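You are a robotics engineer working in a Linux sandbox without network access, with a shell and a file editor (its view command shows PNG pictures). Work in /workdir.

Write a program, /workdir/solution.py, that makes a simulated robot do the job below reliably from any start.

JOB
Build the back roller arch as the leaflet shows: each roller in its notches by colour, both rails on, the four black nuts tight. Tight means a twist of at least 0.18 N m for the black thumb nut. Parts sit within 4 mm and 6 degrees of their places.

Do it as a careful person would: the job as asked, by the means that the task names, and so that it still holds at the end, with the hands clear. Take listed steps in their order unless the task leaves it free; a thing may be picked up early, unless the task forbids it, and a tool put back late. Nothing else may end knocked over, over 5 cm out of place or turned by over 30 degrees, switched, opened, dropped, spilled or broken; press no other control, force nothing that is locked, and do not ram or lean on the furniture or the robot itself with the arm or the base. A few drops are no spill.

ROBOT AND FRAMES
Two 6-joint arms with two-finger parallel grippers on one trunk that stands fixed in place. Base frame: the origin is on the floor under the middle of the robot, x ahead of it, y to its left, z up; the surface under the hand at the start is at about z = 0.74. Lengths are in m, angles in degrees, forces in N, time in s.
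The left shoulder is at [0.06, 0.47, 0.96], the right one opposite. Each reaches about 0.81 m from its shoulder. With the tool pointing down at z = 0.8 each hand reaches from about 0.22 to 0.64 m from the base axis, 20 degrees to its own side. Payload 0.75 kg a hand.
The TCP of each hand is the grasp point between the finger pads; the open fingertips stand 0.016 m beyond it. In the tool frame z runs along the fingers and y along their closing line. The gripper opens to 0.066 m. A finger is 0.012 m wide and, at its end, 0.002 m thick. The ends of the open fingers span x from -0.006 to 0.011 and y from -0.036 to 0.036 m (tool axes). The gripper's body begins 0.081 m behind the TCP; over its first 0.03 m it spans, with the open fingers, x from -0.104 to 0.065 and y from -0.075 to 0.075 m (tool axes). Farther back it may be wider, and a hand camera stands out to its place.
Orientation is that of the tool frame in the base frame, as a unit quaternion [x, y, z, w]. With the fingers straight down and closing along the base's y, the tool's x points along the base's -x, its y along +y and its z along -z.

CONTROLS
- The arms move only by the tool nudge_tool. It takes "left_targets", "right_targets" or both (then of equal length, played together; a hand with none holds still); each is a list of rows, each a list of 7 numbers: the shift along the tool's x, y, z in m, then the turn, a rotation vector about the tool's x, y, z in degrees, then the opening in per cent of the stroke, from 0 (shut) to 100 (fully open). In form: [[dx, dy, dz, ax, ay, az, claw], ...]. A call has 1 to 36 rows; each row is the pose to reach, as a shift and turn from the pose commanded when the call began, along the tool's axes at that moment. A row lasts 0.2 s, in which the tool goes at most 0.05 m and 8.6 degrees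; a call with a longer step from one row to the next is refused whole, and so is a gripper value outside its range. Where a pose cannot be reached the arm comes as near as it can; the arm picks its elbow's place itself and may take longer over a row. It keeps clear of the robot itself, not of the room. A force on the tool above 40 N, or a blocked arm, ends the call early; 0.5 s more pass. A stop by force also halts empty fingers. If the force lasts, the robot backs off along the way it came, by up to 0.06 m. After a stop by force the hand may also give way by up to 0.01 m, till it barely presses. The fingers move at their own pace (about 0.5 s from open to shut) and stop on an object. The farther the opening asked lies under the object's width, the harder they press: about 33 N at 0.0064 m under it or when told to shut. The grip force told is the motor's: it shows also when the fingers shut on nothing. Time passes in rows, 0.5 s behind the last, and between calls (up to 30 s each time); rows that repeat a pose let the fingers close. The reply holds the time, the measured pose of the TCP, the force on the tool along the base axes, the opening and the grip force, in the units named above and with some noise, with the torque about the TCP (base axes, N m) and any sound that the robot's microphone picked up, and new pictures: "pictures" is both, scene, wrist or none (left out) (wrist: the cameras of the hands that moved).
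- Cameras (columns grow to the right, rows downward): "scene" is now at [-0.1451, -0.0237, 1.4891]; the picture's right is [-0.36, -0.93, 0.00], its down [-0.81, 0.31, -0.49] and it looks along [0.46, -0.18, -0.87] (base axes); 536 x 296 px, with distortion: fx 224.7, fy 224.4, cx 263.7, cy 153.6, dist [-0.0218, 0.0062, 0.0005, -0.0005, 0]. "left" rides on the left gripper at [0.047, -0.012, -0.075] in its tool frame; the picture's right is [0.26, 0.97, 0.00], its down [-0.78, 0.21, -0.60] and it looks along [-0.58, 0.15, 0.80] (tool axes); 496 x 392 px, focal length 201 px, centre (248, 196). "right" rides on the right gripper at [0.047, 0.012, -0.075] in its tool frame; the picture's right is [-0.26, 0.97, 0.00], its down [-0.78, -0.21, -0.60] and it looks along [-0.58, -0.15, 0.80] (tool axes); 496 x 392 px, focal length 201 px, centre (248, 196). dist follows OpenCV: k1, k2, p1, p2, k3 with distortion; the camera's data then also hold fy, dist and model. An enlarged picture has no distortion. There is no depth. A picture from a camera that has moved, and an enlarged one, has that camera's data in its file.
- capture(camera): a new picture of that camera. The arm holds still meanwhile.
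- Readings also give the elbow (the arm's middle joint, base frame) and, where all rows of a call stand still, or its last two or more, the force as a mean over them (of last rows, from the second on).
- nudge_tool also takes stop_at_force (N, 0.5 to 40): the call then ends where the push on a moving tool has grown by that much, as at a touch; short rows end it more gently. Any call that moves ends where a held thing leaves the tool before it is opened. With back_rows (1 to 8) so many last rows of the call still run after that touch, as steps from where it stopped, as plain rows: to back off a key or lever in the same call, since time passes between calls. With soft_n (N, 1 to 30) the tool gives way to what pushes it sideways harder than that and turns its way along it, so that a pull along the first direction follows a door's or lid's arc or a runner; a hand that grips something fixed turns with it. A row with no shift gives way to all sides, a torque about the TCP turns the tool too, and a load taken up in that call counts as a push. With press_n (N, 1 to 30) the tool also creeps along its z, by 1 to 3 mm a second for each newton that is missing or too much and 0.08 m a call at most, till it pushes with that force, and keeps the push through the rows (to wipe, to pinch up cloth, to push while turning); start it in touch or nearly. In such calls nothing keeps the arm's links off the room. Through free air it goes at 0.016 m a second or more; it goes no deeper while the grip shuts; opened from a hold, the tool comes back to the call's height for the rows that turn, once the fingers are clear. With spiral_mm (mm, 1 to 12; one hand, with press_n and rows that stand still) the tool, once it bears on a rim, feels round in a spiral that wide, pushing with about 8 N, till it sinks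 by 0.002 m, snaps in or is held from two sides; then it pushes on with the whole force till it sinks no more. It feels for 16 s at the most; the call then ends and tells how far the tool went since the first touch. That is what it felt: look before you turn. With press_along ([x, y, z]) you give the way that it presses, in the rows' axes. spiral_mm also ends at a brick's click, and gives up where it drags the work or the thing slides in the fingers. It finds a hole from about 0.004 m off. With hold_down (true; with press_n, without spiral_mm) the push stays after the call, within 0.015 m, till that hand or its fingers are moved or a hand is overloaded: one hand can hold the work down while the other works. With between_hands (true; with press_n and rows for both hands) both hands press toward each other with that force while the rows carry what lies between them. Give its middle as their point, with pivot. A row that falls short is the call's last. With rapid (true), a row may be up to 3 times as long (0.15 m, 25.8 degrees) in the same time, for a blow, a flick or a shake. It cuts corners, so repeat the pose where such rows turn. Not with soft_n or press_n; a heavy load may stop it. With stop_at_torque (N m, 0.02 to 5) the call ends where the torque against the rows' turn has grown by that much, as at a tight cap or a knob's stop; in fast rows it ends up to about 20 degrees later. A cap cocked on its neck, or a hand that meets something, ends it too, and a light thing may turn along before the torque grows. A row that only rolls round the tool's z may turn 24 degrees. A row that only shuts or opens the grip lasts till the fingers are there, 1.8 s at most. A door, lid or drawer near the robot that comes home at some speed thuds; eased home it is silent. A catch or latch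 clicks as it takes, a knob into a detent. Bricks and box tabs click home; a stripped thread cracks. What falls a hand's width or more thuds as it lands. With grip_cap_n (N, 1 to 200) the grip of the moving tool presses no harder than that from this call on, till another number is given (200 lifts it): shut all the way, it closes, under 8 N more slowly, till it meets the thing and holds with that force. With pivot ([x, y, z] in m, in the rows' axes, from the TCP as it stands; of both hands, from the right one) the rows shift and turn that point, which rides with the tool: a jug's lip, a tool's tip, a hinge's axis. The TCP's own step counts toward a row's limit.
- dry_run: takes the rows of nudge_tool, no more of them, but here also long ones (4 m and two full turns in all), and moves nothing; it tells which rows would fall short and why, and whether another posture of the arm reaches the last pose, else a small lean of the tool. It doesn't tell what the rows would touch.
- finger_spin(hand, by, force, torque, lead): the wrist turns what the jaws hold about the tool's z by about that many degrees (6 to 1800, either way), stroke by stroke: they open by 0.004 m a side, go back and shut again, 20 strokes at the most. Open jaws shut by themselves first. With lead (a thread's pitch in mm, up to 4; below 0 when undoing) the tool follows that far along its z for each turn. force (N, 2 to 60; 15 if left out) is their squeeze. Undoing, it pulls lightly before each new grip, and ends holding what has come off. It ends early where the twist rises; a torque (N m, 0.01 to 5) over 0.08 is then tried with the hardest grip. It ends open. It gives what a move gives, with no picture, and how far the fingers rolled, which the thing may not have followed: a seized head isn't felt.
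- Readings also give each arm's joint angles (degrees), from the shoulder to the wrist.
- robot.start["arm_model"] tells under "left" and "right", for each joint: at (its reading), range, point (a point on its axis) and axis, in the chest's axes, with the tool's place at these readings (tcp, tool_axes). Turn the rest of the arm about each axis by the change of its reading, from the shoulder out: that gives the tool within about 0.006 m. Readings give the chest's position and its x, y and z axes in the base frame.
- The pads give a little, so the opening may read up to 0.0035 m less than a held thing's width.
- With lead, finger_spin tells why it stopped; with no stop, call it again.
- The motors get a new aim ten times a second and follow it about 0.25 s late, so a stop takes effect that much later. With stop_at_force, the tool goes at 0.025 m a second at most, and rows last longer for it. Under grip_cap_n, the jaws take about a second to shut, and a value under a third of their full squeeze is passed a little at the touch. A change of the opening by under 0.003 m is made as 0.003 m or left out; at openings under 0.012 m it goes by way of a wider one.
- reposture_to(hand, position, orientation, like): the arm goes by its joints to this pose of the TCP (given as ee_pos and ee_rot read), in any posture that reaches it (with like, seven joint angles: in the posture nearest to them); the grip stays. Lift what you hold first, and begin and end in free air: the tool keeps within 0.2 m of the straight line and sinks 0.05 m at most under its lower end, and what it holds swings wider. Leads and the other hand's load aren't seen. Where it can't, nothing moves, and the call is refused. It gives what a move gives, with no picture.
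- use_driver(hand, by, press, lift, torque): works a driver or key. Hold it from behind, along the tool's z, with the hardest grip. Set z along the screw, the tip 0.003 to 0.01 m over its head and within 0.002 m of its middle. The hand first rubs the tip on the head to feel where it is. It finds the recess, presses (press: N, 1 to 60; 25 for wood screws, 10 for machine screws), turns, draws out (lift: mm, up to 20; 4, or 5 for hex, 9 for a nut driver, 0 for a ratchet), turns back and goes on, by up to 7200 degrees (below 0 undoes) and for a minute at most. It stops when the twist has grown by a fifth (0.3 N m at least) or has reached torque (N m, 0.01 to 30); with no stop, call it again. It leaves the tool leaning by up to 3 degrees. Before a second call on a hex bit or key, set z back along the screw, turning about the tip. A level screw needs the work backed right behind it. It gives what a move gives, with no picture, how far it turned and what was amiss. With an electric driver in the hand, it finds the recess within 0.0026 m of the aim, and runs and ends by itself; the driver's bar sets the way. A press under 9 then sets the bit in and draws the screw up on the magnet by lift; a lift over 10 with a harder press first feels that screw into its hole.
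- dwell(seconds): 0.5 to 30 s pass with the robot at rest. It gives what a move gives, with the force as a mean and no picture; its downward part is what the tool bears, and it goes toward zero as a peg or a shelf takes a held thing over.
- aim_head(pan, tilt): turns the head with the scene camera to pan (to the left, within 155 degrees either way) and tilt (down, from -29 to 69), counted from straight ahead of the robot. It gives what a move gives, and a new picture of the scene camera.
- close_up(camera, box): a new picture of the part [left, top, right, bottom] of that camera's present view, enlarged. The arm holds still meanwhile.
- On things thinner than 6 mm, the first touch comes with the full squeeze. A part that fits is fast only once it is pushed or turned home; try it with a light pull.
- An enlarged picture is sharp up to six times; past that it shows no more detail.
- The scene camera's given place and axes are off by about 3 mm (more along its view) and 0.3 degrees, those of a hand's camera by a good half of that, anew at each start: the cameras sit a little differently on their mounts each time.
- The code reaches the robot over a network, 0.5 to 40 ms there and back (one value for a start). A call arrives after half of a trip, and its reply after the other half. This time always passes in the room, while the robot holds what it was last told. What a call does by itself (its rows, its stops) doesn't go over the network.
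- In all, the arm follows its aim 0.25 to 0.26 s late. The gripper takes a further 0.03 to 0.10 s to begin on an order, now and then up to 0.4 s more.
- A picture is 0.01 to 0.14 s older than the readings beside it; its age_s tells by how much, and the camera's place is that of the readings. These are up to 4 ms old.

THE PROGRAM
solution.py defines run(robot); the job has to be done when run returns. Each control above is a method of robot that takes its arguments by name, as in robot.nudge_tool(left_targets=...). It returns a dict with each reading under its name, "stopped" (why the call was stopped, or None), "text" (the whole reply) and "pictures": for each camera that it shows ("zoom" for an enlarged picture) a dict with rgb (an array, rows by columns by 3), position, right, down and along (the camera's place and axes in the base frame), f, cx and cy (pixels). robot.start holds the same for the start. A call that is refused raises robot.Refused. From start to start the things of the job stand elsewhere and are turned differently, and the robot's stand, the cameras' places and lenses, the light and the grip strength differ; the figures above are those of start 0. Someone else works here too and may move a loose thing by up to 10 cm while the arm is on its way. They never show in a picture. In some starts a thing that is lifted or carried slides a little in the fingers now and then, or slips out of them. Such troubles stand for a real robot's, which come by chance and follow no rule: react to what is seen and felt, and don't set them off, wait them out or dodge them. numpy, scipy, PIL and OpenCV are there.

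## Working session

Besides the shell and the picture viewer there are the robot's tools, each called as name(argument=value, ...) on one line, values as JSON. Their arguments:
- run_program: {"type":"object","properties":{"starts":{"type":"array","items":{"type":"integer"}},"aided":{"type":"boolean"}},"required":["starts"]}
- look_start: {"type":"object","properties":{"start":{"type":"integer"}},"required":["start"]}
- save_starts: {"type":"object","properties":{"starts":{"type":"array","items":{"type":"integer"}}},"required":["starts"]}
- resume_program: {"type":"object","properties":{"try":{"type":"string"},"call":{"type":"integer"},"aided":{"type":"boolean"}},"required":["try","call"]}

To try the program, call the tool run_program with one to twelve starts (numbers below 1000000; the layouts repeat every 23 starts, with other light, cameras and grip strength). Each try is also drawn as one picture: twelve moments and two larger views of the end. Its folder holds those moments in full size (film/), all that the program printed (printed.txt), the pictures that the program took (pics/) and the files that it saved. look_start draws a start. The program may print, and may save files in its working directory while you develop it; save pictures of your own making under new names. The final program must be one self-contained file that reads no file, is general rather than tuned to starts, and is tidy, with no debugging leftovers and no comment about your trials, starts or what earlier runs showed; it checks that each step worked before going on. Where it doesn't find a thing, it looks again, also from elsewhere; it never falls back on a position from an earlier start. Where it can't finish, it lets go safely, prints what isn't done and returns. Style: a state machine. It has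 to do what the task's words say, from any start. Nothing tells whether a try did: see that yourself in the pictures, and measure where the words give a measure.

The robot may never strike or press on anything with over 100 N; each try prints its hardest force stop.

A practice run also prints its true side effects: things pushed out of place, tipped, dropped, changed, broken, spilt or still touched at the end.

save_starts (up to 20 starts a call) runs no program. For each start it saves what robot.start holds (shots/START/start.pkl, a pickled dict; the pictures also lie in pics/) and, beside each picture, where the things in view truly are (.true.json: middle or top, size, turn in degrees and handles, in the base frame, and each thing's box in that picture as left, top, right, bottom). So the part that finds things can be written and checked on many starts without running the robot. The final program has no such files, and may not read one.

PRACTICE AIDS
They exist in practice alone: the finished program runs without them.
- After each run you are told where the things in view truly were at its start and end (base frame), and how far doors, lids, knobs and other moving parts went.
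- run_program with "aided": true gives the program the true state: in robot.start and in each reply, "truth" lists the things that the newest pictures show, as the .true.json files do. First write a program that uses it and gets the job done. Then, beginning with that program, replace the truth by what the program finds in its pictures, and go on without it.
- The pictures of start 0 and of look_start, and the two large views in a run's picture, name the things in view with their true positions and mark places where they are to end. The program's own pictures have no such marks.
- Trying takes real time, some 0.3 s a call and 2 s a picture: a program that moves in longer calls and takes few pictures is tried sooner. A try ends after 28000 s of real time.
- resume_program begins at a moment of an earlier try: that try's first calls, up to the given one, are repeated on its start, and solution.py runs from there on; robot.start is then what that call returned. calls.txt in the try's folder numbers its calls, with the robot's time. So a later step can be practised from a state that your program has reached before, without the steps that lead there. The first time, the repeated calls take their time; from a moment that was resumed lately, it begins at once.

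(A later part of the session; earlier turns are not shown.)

```bash
cd /workdir/dev; wc -l p*.py devlog.py; cat p1_kin.py p2_shapes.py
```

```text
  182 p1_kin.py
  232 p2_shapes.py
   91 p3_belief.py
  246 p4_vision.py
  209 p5_arm.py
  244 p6_bench.py
  587 p7_skills.py
   74 p7b_relay.py
  115 p8_job.py
   80 devlog.py
 2060 total
"""Builds the back roller arch: six rollers by colour, two keeper rails, four thumb nuts.

Poses are 4x4 matrices in the base frame; lengths are in m and angles in rad.
"""
import functools
import itertools
from collections import namedtuple

import cv2
import numpy as np
from scipy.optimize import linear_sum_assignment
from scipy.spatial import ConvexHull
from scipy.spatial.transform import Rotation

DEG = np.pi / 180
MM = 1e-3
SIDES = {"left": 1.0, "right": -1.0}
TABLE_Z = 0.74


class Trouble(Exception):
    """A step did not work out."""


class Stopped(Trouble):
    """A move ended early."""


# ---------------------------------------------------------------- poses

def rot(vector):
    return cv2.Rodrigues(np.asarray(vector, float))[0]


def rotvec(matrix):
    return Rotation.from_matrix(matrix).as_rotvec()


def pose(position=(0, 0, 0), turn=(0, 0, 0)):
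    """A pose from a position and a rotation vector or matrix."""
    out = np.eye(4)
    out[:3, 3] = position
    out[:3, :3] = turn if np.ndim(turn) == 2 else rot(turn)
    return out


def flat(x, y, yaw, z=TABLE_Z):
    return pose((x, y, z), (0, 0, yaw))


def inv(t):
    return pose(-t[:3, :3].T @ t[:3, 3], t[:3, :3].T)


def apply(t, points):
    return np.asarray(points) @ t[:3, :3].T + t[:3, 3]


def shifted(t, shift):
    """The pose moved along the base axes."""
    return pose(shift) @ t


def raised(t, height):
    return shifted(t, (0, 0, height))


def backed(tool, way):
    return tool @ pose((0, 0, -way))


def turned(t, point, angle):
    """The pose turned about the upright through a point."""
    return pose(point, (0, 0, angle)) @ pose(np.negative(point)) @ t


def twist(t):
    """Shift and rotation vector of a pose, as six numbers."""
    return np.r_[t[:3, 3], rotvec(t[:3, :3])]


def untwist(six):
    return pose(six[:3], six[3:])


def adjoint(t):
    """Takes a small twist in the pose's own axes to the same twist in the base frame."""
    r = t[:3, :3]
    return np.block([[r, np.cross(t[:3, 3], r.T).T], [np.zeros((3, 3)), r]])


def blend(a, b, share):
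    return a @ untwist(twist(inv(a) @ b) * share)


def yaw_of(t):
    return np.arctan2(t[1, 0], t[0, 0])


def wrap(angle, period=2 * np.pi):
    return (angle + period / 2) % period - period / 2


def unit(v):
    v = np.asarray(v, float)
    return v / (np.linalg.norm(v, axis=-1, keepdims=True) + 1e-12)


def tilt_of(t):
    return np.arccos(np.clip(t[2, 2], -1, 1))


def apart(a, b):
    return np.linalg.norm(a[:3, 3] - b[:3, 3])


# ---------------------------------------------------------------- kinematics

ELBOW = np.array([0.05955, 0.0, 0.3])
UPPER_ARM, FOREARM, HAND = np.linalg.norm(ELBOW), 0.3, 0.1998
ELBOW_SET = np.arctan2(ELBOW[0], ELBOW[2])
JOINT_LOW = np.array([-170, -100, 24, -110, 12, -170]) * DEG
JOINT_HIGH = np.array([170, 68.5, 165, 110, 118, 170]) * DEG
DOWN = np.diag([-1.0, 1.0, -1.0])


def shoulder(side):
    return np.array([0.06, 0.47 * SIDES[side], 0.96])


def chain(side, q):
    """The tool's pose and the six joints' axes and places at joint angles q."""
    s = -SIDES[side]
    swung = rot((0, 0, s * q[0]))
    upper = swung @ rot((0, q[1], 0))
    fore = upper @ rot((0, q[2], 0))
    rolled = fore @ rot((0, 0, s * q[3]))
    hand = rolled @ rot((0, q[4], 0)) @ rot((0, 0, s * q[5]))
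    elbow = shoulder(side) + upper @ ELBOW
    wrist = elbow + FOREARM * fore[:, 2]
    axes = np.array([s * swung[:, 2], swung[:, 1], swung[:, 1], s * fore[:, 2], rolled[:, 1], s * hand[:, 2]])
    places = np.array([shoulder(side), shoulder(side), elbow, wrist, wrist, wrist])
    return pose(wrist + HAND * hand[:, 2], hand), axes, places


def forward(side, q):
    return chain(side, q)[0]


def inverse(side, tool):
    """Joint angles (elbow up) for a tool pose, or None if the arm is too short."""
    s = -SIDES[side]
    x, y, z = tool[:3, 3] - HAND * tool[:3, 2] - shoulder(side)
    cosine = (x * x + y * y + z * z - UPPER_ARM ** 2 - FOREARM ** 2) / (2 * UPPER_ARM * FOREARM)
    if abs(cosine) >= 1:
        return None
    bend, turn = np.arccos(cosine), np.arctan2(y, x)
    lean = np.arctan2(np.hypot(x, y), z) - np.arctan2(FOREARM * np.sin(bend), UPPER_ARM + FOREARM * cosine)
    m = (rot((0, 0, turn)) @ rot((0, lean + bend, 0))).T @ tool[:3, :3]
    return np.array([s * turn, lean - ELBOW_SET, bend + ELBOW_SET, s * np.arctan2(m[1, 2], m[0, 2]),
                     np.arccos(np.clip(m[2, 2], -1, 1)), s * np.arctan2(m[2, 1], -m[2, 0])])


def levers(side, q):
    """For each joint, the levers of weights at the elbow, the wrist and the TCP."""
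    tool, axes, places = chain(side, q)
    arms = np.array([places[2], places[3], tool[:3, 3]])[None] - places[:, None]
    out = (np.cross(arms, (0, 0, -1.0)) * axes[:, None]).sum(-1)
    out[3:, 0] = 0
    return out


def read_joints(side, reply):
    """The joint angles, made finer than their readings with the places of the elbow and the TCP."""
    q = np.delete(reply[side + "_joint angles"], 2) * DEG
    tool, axes, places = chain(side, q)
    told = Rotation.from_quat(reply[side + "_ee_rot"]).as_matrix()
    at_elbow = np.cross(axes, places[2] - places).T * [1, 1, 0, 0, 0, 0]
    slopes = np.vstack([np.cross(axes, tool[:3, 3] - places).T * 6, at_elbow * 6, axes.T * 0.7, np.eye(6)])
    misses = np.r_[(reply[side + "_ee_pos"] - tool[:3, 3]) * 6, (reply[side + "_elbow"] - places[2]) * 6,
                   rotvec(told @ tool[:3, :3].T) * 0.7, np.zeros(6)]
    return q + np.linalg.lstsq(slopes, misses, rcond=None)[0]
# ---------------------------------------------------------------- shapes of the parts (drawn in mm)

def line(a, b, count):
    """Points along an edge, each followed by its tangent."""
    a, b = np.array(a, float), np.array(b, float)
    share = ((np.arange(count) + 0.5) / count * 0.8 + 0.1)[:, None]
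    return np.hstack([a + share * (b - a), np.tile(unit(b - a), (count, 1))])


def ring(centre, axis, radius, count):
    first = unit(np.cross(axis, (0.6, 0.64, 0.48)))
    second = np.cross(unit(axis), first)
    angle = np.arange(count)[:, None] * 2 * np.pi / count
    return np.hstack([centre + radius * (np.cos(angle) * first + np.sin(angle) * second),
                      np.cos(angle) * second - np.sin(angle) * first])


def flanks(a, b, radius, eye, count):
    """The outline of a rod as seen from the eye."""
    a, b = np.array(a, float), np.array(b, float)
    along = unit(b - a)
    out = eye - a - along * ((eye - a) @ along)
    near = min(radius / (np.linalg.norm(out) + 1e-9), 0.99)
    sides = [radius * (near * unit(out) + k * np.sqrt(1 - near ** 2) * np.cross(along, unit(out))) for k in (1, -1)]
    return np.vstack([line(a + side, b + side, count) for side in sides])


def horizon(centre, radius, eye, count):
    """The outline of a ball as seen from the eye."""
    out = eye - centre
    near = min(radius / np.linalg.norm(out), 0.99)
    return ring(centre + radius * near * unit(out), out, radius * np.sqrt(1 - near ** 2), count)


def fourfold(edges):
    return np.vstack([np.vstack(edges) * [u, v, 1, u, v, 1] for u in (1, -1) for v in (1, -1)])


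def solid(points):
    """The convex body round these points, in m."""
    return ConvexHull(np.array(points, float) * MM)


def box(xs, ys, zs):
    return solid(list(itertools.product(xs, ys, zs)))


def rod(a, b, radius):
    return solid(np.vstack([ring(end, np.subtract(b, a), radius, 10)[:, :3] for end in (a, b)]))


def arc(u):
    """How far the arch stands above its flat ends."""
    rise, half = 41.5, 148.4
    radius = (half ** 2 + rise ** 2) / (2 * rise)
    return np.maximum(0, rise - radius + np.sqrt(radius ** 2 - np.square(u)))


def arc_edge(start, end, v, base, count):
    edge = line((start, v, 0), (end, v, 0), count)
    edge[:, 2] = base + arc(edge[:, 0])
    edge[:, 5] = arc(edge[:, 0] + 0.5) - arc(edge[:, 0] - 0.5)
    return edge


class Shape:
    """Edges to fit, convex solids that hide things, and spots that do and don't show the part's colour."""
    REST_Z, WEIGHT = TABLE_Z, 0.0

    def __init__(self, solids, spots=(), halo=()):
        faces = [np.unique(np.round(body.equations, 6), axis=0) for body in solids]
        self.faces, self.firsts = np.vstack(faces), np.cumsum([0] + [len(some) for some in faces[:-1]])
        self.hulls = [body.points[body.vertices] for body in solids]
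        self.corners = np.vstack(self.hulls)
        self.spots, self.halo = np.array(spots) * MM, np.array(halo) * MM

    def hides(self, eye, points, grown):
        """Which of the points (own axes) lie behind or within the solids, grown by so much."""
        at_eye = self.faces @ np.r_[eye, 1] - grown
        change = (points - eye) @ self.faces[:, :3].T
        crossing = -at_eye / np.where(np.abs(change) < 1e-12, 1e-12, change)
        enters = np.maximum.reduceat(np.where(change < -1e-12, crossing, 0), self.firsts, axis=1)
        leaves = np.minimum.reduceat(np.where(change < -1e-12, 1, crossing), self.firsts, axis=1)
        return (np.maximum(enters, 0) < np.minimum(leaves, 1)).any(1)

    def depths(self, points):
        """How deep the points (own axes) lie within the solids; below zero outside, down to -0.02."""
        near = ((points > self.corners.min(0) - 0.02) & (points < self.corners.max(0) + 0.02)).all(1)
        out = np.full(len(points), -0.02)
        heights = points[near] @ self.faces[:, :3].T + self.faces[:, 3]
        out[near] = np.maximum(-np.maximum.reduceat(heights, self.firsts, axis=1).min(1), -0.02)
        return out

    def levelled(self, place):
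        """The pose that looks the same as this one and has its z most nearly upward."""
        return place


class Frame(Shape):
    """x runs along the arch, y across it; the origin is on the table."""
    LENGTH, OUTER, INNER, FOOT, FLAT, BAR, BAR_TOP = 180.0, 64.0, 48.2, 2.8, 20.2, 150.0, 17.0
    NOTCHES, NOTCH_HALF = ((24.0, 49.7), (72.0, 41.1), (120.0, 23.7)), 4.8
    STUD, STUD_RADIUS, STUD_TOP = (165.1, 56.0), 2.9, 41.1

    def __init__(self):
        half, sides = self.NOTCH_HALF, (self.INNER, self.OUTER)
        cuts = [u + k * half for u, _ in self.NOTCHES for k in (-1, 1)]
        teeth = list(zip([0] + cuts[1::2], cuts[::2] + [148.4])) + [(148.4, self.LENGTH)]
        edges = [arc_edge(a, b, v, self.FLAT, int((b - a) / 6) + 1) for v in sides for a, b in teeth]
        for (u, floor), k in itertools.product(self.NOTCHES, (-half, half)):
            lip = self.FLAT + arc(u + k)
            edges += [line((u + k, v, floor), (u + k, v, lip - 1), 2) for v in sides]
            edges += [line((u + k, self.INNER, lip), (u + k, self.OUTER, lip), 3)]
        edges += [line((u - half, v, floor), (u + half, v, floor), 2) for u, floor in self.NOTCHES for v in sides]
        end = self.LENGTH
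        edges += [line((0, self.OUTER, self.FOOT), (end, self.OUTER, self.FOOT), 16),
                  line((0, self.INNER, self.FOOT), (self.BAR, self.INNER, self.FOOT), 12),
                  line((end, self.INNER, self.FLAT), (end, self.OUTER, self.FLAT), 4),
                  line((end, self.OUTER, self.FOOT), (end, self.OUTER, self.FLAT), 4)]
        edges += [line((u, 0, z), (u, self.INNER, z), 7) for u in (self.BAR, end) for z in (self.FOOT, self.BAR_TOP)]
        edges += [ring((*self.STUD, self.STUD_TOP), (0, 0, 1), self.STUD_RADIUS, 10)]
        self.fixed = fourfold(edges)
        self.studs = [(u * self.STUD[0], v * self.STUD[1]) for u in (1, -1) for v in (1, -1)]
        solids = [rod((*stud, self.FLAT), (*stud, self.STUD_TOP - 0.5), 2.3) for stud in self.studs]
        for k in (1, -1):
            solids += [box((k * self.BAR, k * end), (-self.INNER, self.INNER), (self.FOOT, self.BAR_TOP))]
            for wall in np.outer((1, -1), sides):
                solids += [solid([(k * u, v, z) for u in (a - 1e-3, (a + b) / 2, b) for v in wall
                                  for z in (self.FOOT, self.FLAT + arc(u))]) for a, b in teeth]
                solids += [box((k * (u - half), k * (u + half)), wall, (self.FOOT, floor))
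                           for u, floor in self.NOTCHES]
        stations = (-170, -140, -96, -48, 0, 48, 96, 140, 170)
        spots = [(u, v, z) for u in stations for v in (-56, 56) for z in (9, 15 + arc(u))]
        spots += [(u, v, 10) for u in (-165, 165) for v in (-30, 0, 30)]
        halo = [(u, v, z) for u in stations[1::2] for v in (-76, 76) for z in (0, 26 + arc(u))]
        halo += [(u, v, 10) for u in (-192, 192) for v in (-45, -15, 15, 45)]
        super().__init__(solids, spots, halo)

    def edges(self, eye):
        return np.vstack([self.fixed] + [flanks((*stud, self.FLAT), (*stud, self.STUD_TOP - 1), self.STUD_RADIUS, eye, 6)
                                         for stud in self.studs])


class Roller(Shape):
    """y runs along the axle; the origin is in the waist."""
    BALL, BALL_AT, WAIST, AXLE, END = 21.8, 26.0, 10.0, 3.9, 62.0
    REST_Z, WEIGHT = TABLE_Z + 0.026, 0.4

    def __init__(self):
        slices = np.linspace(-1.25, 1.25, 6)
        ball = np.vstack([ring((0, self.BALL * np.sin(a), 0), (0, 1, 0), self.BALL * np.cos(a), 12)[:, :3]
                          for a in slices])
        solids = [solid(ball + (0, k * self.BALL_AT, 0)) for k in (1, -1)]
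        solids += [rod((0, -10, 0), (0, 10, 0), self.WAIST), rod((0, -61, 0), (0, 61, 0), 3.3)]
        spots = [(x, y, 0) for x in (-12, 0, 12) for y in (-36, -26, -16, 16, 26, 36)] + [(0, 0, 3)] * 4
        halo = [(x, y, 0) for x in (-28, 28) for y in (-40, -5, 5, 40)] + [(x, y, 0) for x in (-9, 9) for y in (-62, 62)]
        super().__init__(solids, spots, halo)

    def levelled(self, place):
        return place @ pose(turn=(0, np.arctan2(place[2, 0], place[2, 2]), 0))

    def edges(self, eye):
        edges = [flanks((0, -6, 0), (0, 6, 0), self.WAIST, eye, 4)]
        for k in (1, -1):
            edges += [horizon(np.array([0, k * self.BALL_AT, 0]), self.BALL, eye, 40),
                      flanks((0, k * 47, 0), (0, k * (self.END - 1), 0), self.AXLE, eye, 6),
                      ring((0, k * self.END, 0), (0, 1, 0), 0.85 * self.AXLE, 8)]
        return np.vstack(edges)


class Rail(Shape):
    """x runs along the rail; the origin is in the plane of the flat ends' undersides."""
    LENGTH, HALF, THICK, HOLE, HOLE_RADIUS = 180.0, 8.0, 8.6, 165.1, 3.7
    WEIGHT = 0.3

    def __init__(self):
        end, half = self.LENGTH, self.HALF
        edges = [arc_edge(-18, end + 18, half, z, 36) for z in (0, self.THICK)]
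        edges += [line((end, 0, z), (end, half, z), 3) for z in (0, self.THICK)]
        edges += [line((end, half, 0), (end, half, self.THICK), 3)]
        self.fixed = np.vstack([fourfold(edges)] + [ring((k * self.HOLE, 0, self.THICK), (0, 0, 1), self.HOLE_RADIUS, 16)
                                                    for k in (1, -1)])
        joints = np.r_[-end, np.linspace(-148.4, 148.4, 13), end]
        solids = [solid([(u, v, arc(u) + z) for u in ends for v in (-half, half) for z in (0.3, self.THICK)])
                  for ends in zip(joints, joints[1:])]
        stations = np.linspace(-172, 172, 19)
        halo = [(u, v, 4 + arc(u)) for u in stations[::2] for v in (-17, 17)] + [(-190, 0, 4), (190, 0, 4)] * 2
        super().__init__(solids, [(u, v, 5 + arc(u)) for u in stations for v in (-3, 3)], halo)

    def edges(self, eye):
        return self.fixed


class Nut(Shape):
    """The origin is in the middle of the underside."""
    RADIUS, TOP, KNOB, BORE = 12.5, 14.0, 4.5, 3.2

    def __init__(self):
        spots = np.vstack([ring((0, 0, 9), (0, 0, 1), radius, 8)[:, :3] for radius in (4, 10)])
        halo = ring((0, 0, 8), (0, 0, 1), 24, 16)[:, :3]
        super().__init__([rod((0, 0, self.KNOB), (0, 0, self.TOP), self.RADIUS)], spots, halo)

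    def edges(self, eye):
        up = (0, 0, 1)
        return np.vstack([ring((0, 0, self.TOP), up, self.RADIUS, 36), ring((0, 0, self.KNOB), up, self.RADIUS, 36),
                          ring((0, 0, self.TOP), up, self.BORE, 20),
                          flanks((0, 0, self.KNOB), (0, 0, self.TOP), self.RADIUS, eye, 5)])


class Hand(Shape):
    """The fingers at some opening, in the tool's axes; with the gripper's body and wrist for other cameras."""

    def __init__(self, gap, whole=False):
        tip = np.array([(x, y + gap / MM / 2, 17) for x in (-2, 5, 12) for y in (0, 3)])
        root = np.array([(x, y + gap / MM / 2, -62) for x in (-11, 10, 30) for y in (0, 36)])
        sides = np.array([(1, 1, 1), (1, -1, 1)])
        self.probes = np.vstack([np.vstack(np.linspace(tip, root, 20)) * side for side in sides]) * MM
        solids = [solid(np.vstack([tip, root]) * side) for side in sides]
        if whole:
            solids += [box((-105, 75), (-78, 78), (-150, -60)), box((-60, 60), (-60, 60), (-260, -150))]
        super().__init__(solids)


def grid(*axes):
    return np.array(list(itertools.product(*axes)))


FRAME, ROLLER, RAIL, NUT = Frame(), Roller(), Rail(), Nut()
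fingers = functools.lru_cache(Hand)
GRIPPER_BODY = np.vstack([grid(np.linspace(-104, 65, 12), np.linspace(-75, 75, 11), [-81]),
                          grid((-104, 77), (-75, -25, 25, 75), (-111, -150)),
                          grid([63], (-33, 0, 33), [-62]), grid([77], (-33, 0, 33), [-81])]) * MM
```

```bash
cd /workdir/dev; cat p3_belief.py p4_vision.py
```

```text
# ---------------------------------------------------------------- what is known of the poses

def spread(shift, turn, about=np.eye(4)):
    """The covariance of a pose, from deviations in mm and degrees (one value or three) in the axes of about."""
    root = adjoint(about) * np.r_[np.broadcast_to(shift, 3) * MM, np.broadcast_to(turn, 3) * DEG]
    return root @ root.T


class Belief:
    """One Kalman filter over the errors of the arms and cameras and the poses of the parts."""

    def __init__(self):
        self.cov = np.zeros((0, 0))
        self.members = []

    def add(self, member, doubt):
        first = len(self.cov)
        self.cov = np.pad(self.cov, (0, len(doubt)))
        self.cov[first:, first:] = doubt
        self.members.append(member)
        return slice(first, len(self.cov))

    def snapshot(self):
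        return self.cov.copy(), [member.mean.copy() for member in self.members]

    def restore(self, snapshot):
        self.cov = snapshot[0].copy()
        for member, mean in zip(self.members, snapshot[1]):
            member.mean = mean.copy()

    def fade(self, slot, kept, doubt):
        """Keeps a share of what is known of a slot and adds fresh doubt."""
        self.cov[slot] *= kept
        self.cov[:, slot] *= kept
        self.cov[slot, slot] += doubt

    def relative(self, a, b):
        """The pose of b as seen from a, and how it hangs on the state."""
        (pose_a, slopes_a), (pose_b, slopes_b) = a.state(), b.state()
        return inv(pose_a) @ pose_b, adjoint(inv(pose_b)) @ (slopes_b - slopes_a)

    def expect(self, a, b):
        mean, slopes = self.relative(a, b)
        return mean, slopes @ self.cov @ slopes.T

    def learn(self, a, b, mean, cov):
        """Takes in a better estimate of the pose of b as seen from a."""
        _, slopes = self.relative(a, b)
        before = slopes @ self.cov @ slopes.T
        gain = np.linalg.solve(before, slopes @ self.cov).T
        self.cov -= gain @ (before - cov) @ gain.T
        self.cov = (self.cov + self.cov.T) / 2
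        for _ in range(3):
            step = gain @ twist(inv(self.relative(a, b)[0]) @ mean)
            for member in self.members:
                member.correct(step[member.slot])


class Body:
    """A pose in doubt that rides on a parent (None for the room)."""

    def __init__(self, belief, doubt, mean=np.eye(4), parent=None):
        self.belief, self.mean, self.parent = belief, mean, parent
        self.slot = belief.add(self, doubt)

    @property
    def pose(self):
        return self.parent.pose @ self.mean if self.parent else self.mean

    def state(self):
        base, slopes = self.parent.state() if self.parent else (np.eye(4), np.zeros((6, len(self.belief.cov))))
        slopes[:, self.slot] = adjoint(base @ self.mean)
        return base @ self.mean, slopes

    def correct(self, step):
        self.mean = self.mean @ untwist(step)

    def put(self, place, doubt, parent=None):
        """Forgets what was known and takes this pose in the base frame instead."""
        self.parent, self.mean = parent, inv(parent.pose) @ place if parent else place
        self.belief.fade(self.slot, 0, doubt)

    def loosen(self, doubt):
        self.belief.fade(self.slot, 1, doubt)


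def camera_pose(picture):
    axes = Rotation.from_matrix(np.c_[picture["right"], picture["down"], picture["along"]])
    return pose(picture["position"], axes.as_matrix())


# ---------------------------------------------------------------- pictures

RANDOM = np.random.default_rng(0)


def ramp(x, low, high):
    return np.clip((x - low) / (high - low), 0, 1)


# How well a pixel fits each colour, from its lightness, warmth and greenness (logarithms, against the table's).
COLOURS = {
    "wood": lambda light, warm, green: ramp(warm, 0.2, 0.4) * ramp(green, -0.025, 0.01),
    "beige": lambda light, warm, green: ramp(warm, 0.15, 0.3) * ramp(green, -0.025, 0.01) * ramp(light, -0.3, 0.1),
    "brown": lambda light, warm, green: ramp(warm, 0.12, 0.3) * ramp(green, 0.005, -0.025),
    "teal": lambda light, warm, green: ramp(warm, -0.3, -0.55),
    "black": lambda light, warm, green: ramp(light, -0.15, -0.5) * ramp(np.abs(warm + 0.08), 0.32, 0.16),
}


class View:
    """A picture without distortion and the camera that took it."""

    def __init__(self, picture, camera, hand=None):
        self.camera, self.hand = camera, hand
        self.f, self.centre = picture["f"], np.array([picture["cx"], picture["cy"]])
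        rgb = picture["rgb"].astype(np.float32)
        self.size = np.array(rgb.shape[1::-1])
        logs = np.log(cv2.GaussianBlur(rgb, (0, 0), 0.8) + 4)
        self.tones = logs @ np.float32([[1 / 3, 1, -0.5], [1 / 3, 0, 1], [1 / 3, -1, -0.5]])
        table = self.table_tone()
        self.tones -= table
        levels = 140 * np.log(cv2.GaussianBlur(rgb, (0, 0), 0.7) / float(np.exp(table[0])) + 0.4)
        grey = levels @ np.float32([0.3, 0.55, 0.15])
        self.layers = np.dstack([grey, 1.4 * (levels[..., 0] - grey), 1.4 * (levels[..., 2] - grey)])

    def project(self, points):
        return points[..., :2] / np.maximum(points[..., 2:], 1e-3) * self.f + self.centre

    def rays(self, pixels):
        return np.c_[(pixels - self.centre) / self.f, np.ones(len(pixels))]

    def on_level(self, pixels, z):
        """Where these pixels' rays meet a level plane."""
        place = self.camera.pose
        rays = self.rays(pixels) @ place[:3, :3].T
        return place[:3, 3] + rays * ((z - place[2, 3]) / np.minimum(rays[:, 2], -1e-6))[:, None]

    def shows(self, points):
        """Which points (camera axes) fall within the picture and clear of the camera's own fingers."""
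        pixels = self.project(points)
        shown = (points[:, 2] > 0.02) & (pixels > 3).all(1) & (pixels < self.size - 3).all(1)
        if self.hand:
            mount = self.camera.mean
            shown &= ~self.hand.hides(mount[:3, 3], apply(mount, points), 0.5 * MM)
        return shown

    def sample(self, image, pixels):
        at = np.clip(pixels, 0, self.size - 1).astype(int)
        return image[..., at[..., 1], at[..., 0]]

    def table_tone(self):
        pixels = RANDOM.random((2500, 2)) * self.size
        hits = self.on_level(pixels, TABLE_Z)
        likely = (np.abs(hits[:, 0] - 0.55) < 0.22) & (np.abs(hits[:, 1]) < 0.5) & self.shows(self.rays(pixels))
        tones = self.sample(self.tones.transpose(2, 0, 1), pixels[likely] if likely.sum() > 50 else pixels).T
        tint = np.abs(tones[:, 1] - 0.12)
        grey = tones[tint <= max(0.12, np.percentile(tint, 30))]
        return np.median(grey[grey[:, 0] >= np.percentile(grey[:, 0], 30)], axis=0)

    def colour(self, name):
        return COLOURS[name](*self.tones.transpose(2, 0, 1))

    def edge_maps(self, colour):
        """For eight directions across an edge, how clear an edge lies near each pixel next to that colour."""
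        near = cv2.dilate(self.colour(colour), np.ones((5, 5)))
        across, down = (cv2.Sobel(self.layers, -1, *order) / 8 for order in ((1, 0), (0, 1)))
        xx, xy, yy = (across ** 2).sum(-1), (across * down).sum(-1), (down ** 2).sum(-1)
        power = [np.sqrt(np.abs(xx * np.cos(a) ** 2 + xy * np.sin(2 * a) + yy * np.sin(a) ** 2))
                 for a in np.arange(8) * np.pi / 8]
        return np.array([cv2.GaussianBlur(np.tanh(np.maximum(power[k] - 1.5 * power[k - 4], 0) / 6) * near, (0, 0), 1.8)
                         for k in range(8)])

    def nearest_edges(self, pixels, normals, sigma):
        """How far along each normal the likeliest edge lies, and how clear it is."""
        reach = int(2.5 * sigma.max()) + 2
        steps = np.arange(-reach, reach + 0.1, 0.5)
        at = pixels[:, None] + normals[:, None] * steps[:, None] - 0.5
        aside = (normals[:, ::-1] * (-1, 1))[:, None]
        profile = sum(cv2.remap(self.layers, np.float32(at + k * aside), None, cv2.INTER_LINEAR,
                                borderMode=cv2.BORDER_REPLICATE) for k in (-1, 0, 1)) / 3
        slope = np.linalg.norm(profile[:, 2:] - profile[:, :-2], axis=-1)
        before, here, after = slope[:, :-2], slope[:, 1:-1], slope[:, 2:]
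        score = (here >= before) * (here > after) * np.tanh(here / 10) * np.exp(-0.5 * (steps[2:-2] / sigma[:, None]) ** 2)
        best = np.arange(len(score)), score.argmax(1)
        a, b, c = before[best], here[best], after[best]
        offsets = steps[2:-2][best[1]] + np.clip(0.25 * (a - c) / np.minimum(a - 2 * b + c, -1e-6), -0.5, 0.5)
        return offsets, ramp(b, 2, 9) * (score[best] > 0.02)


class Fit:
    """Fits a shape's edges to a picture, from a guess of its pose (camera axes) with a covariance."""

    def __init__(self, view, shape, colour, guess, cov, covers):
        self.view, self.guess, self.prior = view, guess, np.linalg.inv(cov)
        self.shape, self.covers = shape, covers
        self.pose, self.cov, self.quality, self.count = guess, cov, 0.0, 0
        self.choose_edges(guess)
        pixels, normals, slopes, _, shown = self.project(guess)
        if shown.sum() < 12:
            return
        doubt = np.percentile(np.sqrt(np.einsum("nij,jk,nik->n", slopes[shown], cov, slopes[shown])), 80)
        starts = [guess]
        if doubt > 3:
            starts += self.likely_starts(colour, pixels[shown], normals[shown], slopes[shown] @ np.linalg.cholesky(cov))
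        best = max((self.refine(start, min(doubt, 3.5), 5) for start in starts), key=lambda result: result[0])[1]
        self.choose_edges(best)
        _, self.pose, self.cov, self.quality, self.count = self.refine(best, 1.2, 3)
        self.tint = self.coloured(colour)

    def uncovered(self, eye, points):
        seen = np.ones(len(points), bool)
        for shape, from_own in self.covers:
            seen[seen] = ~shape.hides(apply(from_own, eye), apply(from_own, points[seen]), 0.6 * MM)
        return seen

    def coloured(self, colour):
        """How well the part's colour shows where it should."""
        spots = apply(self.pose, self.shape.spots[self.uncovered(inv(self.pose)[:3, 3], self.shape.spots)])
        pixels = self.view.project(spots[self.view.shows(spots)])
        fits = COLOURS[colour](*self.view.sample(self.view.tones.transpose(2, 0, 1), pixels))
        return fits.mean() if len(fits) > 3 else 1.0

    def choose_edges(self, place):
        eye = inv(place)[:3, 3]
        edges = self.shape.edges(eye / MM)
        points = edges[:, :3] * MM
        seen = np.abs(self.view.project(apply(place, points)) - self.view.size / 2) < self.view.size / 2 + 25
        edges, points = edges[seen.all(1)], points[seen.all(1)]
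        seen = ~self.shape.hides(eye, points, -0.45 * MM)
        seen[seen] = self.uncovered(eye, points[seen])
        self.points, self.tangents = points[seen], edges[seen, 3:]

    def project(self, place):
        """The edge points' pixels, normals, motions with the pose, and pixels to a m, and which are shown."""
        points = apply(place, self.points)
        scale = self.view.f / np.maximum(points[:, 2], 0.01)
        by_shift = (place[:2, :3] - points[:, :2, None] / np.maximum(points[:, 2:, None], 0.01) * place[2, :3])
        by_shift *= scale[:, None, None]
        slopes = np.concatenate([by_shift, np.cross(self.points[:, None], by_shift)], axis=2)
        normals = unit(np.einsum("nij,nj->ni", by_shift, self.tangents))[:, ::-1] * (-1, 1)
        return self.view.project(points), normals, slopes, scale, self.view.shows(points)

    def likely_starts(self, colour, pixels, normals, slopes):
        """Tries many poses within the doubt against the picture's edges."""
        maps = self.view.edge_maps(colour)
        some = RANDOM.permutation(len(pixels))[:130]
        pixels, slopes = pixels[some], slopes[some].reshape(-1, 6)
        ways = np.round(np.arctan2(normals[some, 1], normals[some, 0]) / np.pi * 8).astype(int) % 8

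        def score(trials):
            at = np.clip(pixels + (trials @ slopes.T).reshape(len(trials), -1, 2), 0, self.view.size - 1).astype(int)
            return maps[ways, at[..., 1], at[..., 0]].mean(1) * np.exp(-0.012 * (trials ** 2).sum(1))

        trials = RANDOM.normal(size=(4000, 6)) * 1.3
        trials = trials[np.argsort(-score(trials))[:60]]
        fine = np.linalg.cholesky(np.linalg.inv(slopes.T @ slopes / len(pixels) / 2.5 ** 2 + 4 * np.eye(6)))
        trials, scores = climb(trials, score, fine, 10)
        kept = distinct(trials, scores, lambda a, b: np.sqrt(np.mean((slopes @ (a - b)) ** 2)) > 2.5, 3)
        return [self.guess @ untwist(np.linalg.cholesky(np.linalg.inv(self.prior)) @ trial) for trial in kept]

    def refine(self, place, doubt, rounds):
        for done in range(rounds):
            pixels, normals, slopes, scale, shown = self.project(place)
            if shown.sum() < 12:
                return 0.0, place, self.cov, 0.0, 0
            pixels, normals, slopes, scale = pixels[shown], normals[shown], slopes[shown], scale[shown]
            noise = np.hypot(0.45, 0.2 * MM * scale)
            sigma = np.hypot(1.6 * noise, doubt * 0.6 ** done)
            offsets, clear = self.view.nearest_edges(pixels, normals, sigma)
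            slopes = np.einsum("ni,nij->nj", normals, slopes)
            strayed, step = twist(inv(self.guess) @ place), np.zeros(6)
            for inner in range(4):
                misses = offsets - slopes @ step
                weights = clear / (1 + (misses / sigma * (1 + 0.4 * inner)) ** 2) / noise ** 2 * min(1, 60 / len(clear))
                information = slopes.T @ (slopes * weights[:, None]) + self.prior
                step = np.linalg.solve(information, slopes.T @ (weights * offsets) - self.prior @ strayed)
            place = place @ untwist(step)
        quality = np.mean(clear * np.exp(-0.5 * ((offsets - slopes @ step) / (1.6 * noise)) ** 2))
        merit = quality * np.exp(-0.008 * (strayed + step) @ self.prior @ (strayed + step))
        return merit, place, np.linalg.inv(information), quality, len(clear)


def climb(trials, score, steps, rounds):
    """Improves each trial by random steps that shrink."""
    scores = score(trials)
    for done in range(rounds):
        moved = trials + RANDOM.normal(size=(6,) + trials.shape) @ steps.T * 0.87 ** done
        pool = np.concatenate([trials[None], moved])
        marks = np.vstack([scores, score(moved.reshape(-1, trials.shape[1])).reshape(6, -1)])
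        best = marks.argmax(0), np.arange(len(trials))
        trials, scores = pool[best], marks[best]
    return trials, scores


def distinct(trials, scores, differ, count):
    kept = []
    for trial in trials[np.argsort(-scores)]:
        if len(kept) < count and all(differ(trial, other) for other in kept):
            kept.append(trial)
    return kept


def hunt(view, shape, colour, count):
    """Poses on the table at which the picture has the colour in that shape, the likeliest first."""
    fits = view.colour(colour)
    pixels = np.argwhere(fits > 0.6)[:, ::-1] + 0.5
    hits = view.on_level(pixels, shape.REST_Z + 0.01)
    pixels = pixels[(np.abs(hits[:, 0] - 0.55) < 0.3) & (np.abs(hits[:, 1]) < 0.6) & view.shows(view.rays(pixels))]
    if len(pixels) < 10:
        return []
    spots = shape.spots[RANDOM.integers(len(shape.spots), size=9000)]
    hits = view.on_level(pixels[RANDOM.integers(len(pixels), size=len(spots))], shape.REST_Z + spots[:, 2])
    yaws = RANDOM.random(len(spots)) * np.pi
    middles = hits[:, 0] + 1j * hits[:, 1] - (spots[:, 0] + 1j * spots[:, 1]) * np.exp(1j * yaws)
    to_camera, smooth = inv(view.camera.pose), cv2.GaussianBlur(fits, (0, 0), 1)

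    def shown(points, trials):
        level = trials[:, :1] + 1j * trials[:, 1:2] + (points[:, 0] + 1j * points[:, 1]) * np.exp(1j * trials[:, 2:])
        placed = np.dstack([level.real, level.imag, np.broadcast_to(shape.REST_Z + points[:, 2], level.shape)])
        at = view.project(apply(to_camera, placed))
        return np.where(((at > 0) & (at < view.size)).all(-1), view.sample(smooth, at), 0.4).mean(1)

    def score(trials):
        return shown(shape.spots, trials) - 0.7 * shown(shape.halo, trials)

    trials = np.c_[middles.real, middles.imag, yaws]
    size = np.linalg.norm(shape.spots[:, :2], axis=1).max()
    trials, scores = climb(trials[np.argsort(-score(trials))[:400]], score, np.diag([0.004, 0.004, 0.005 / size]), 12)
    round_shape = size < 0.02

    def differ(a, b):
        return np.hypot(*(a - b)[:2]) > 0.02 or not round_shape and abs(wrap(a[2] - b[2], np.pi)) > 25 * DEG

    return [flat(*trial, shape.REST_Z) for trial in distinct(trials[scores > 0.4], scores[scores > 0.4], differ, count)]
```

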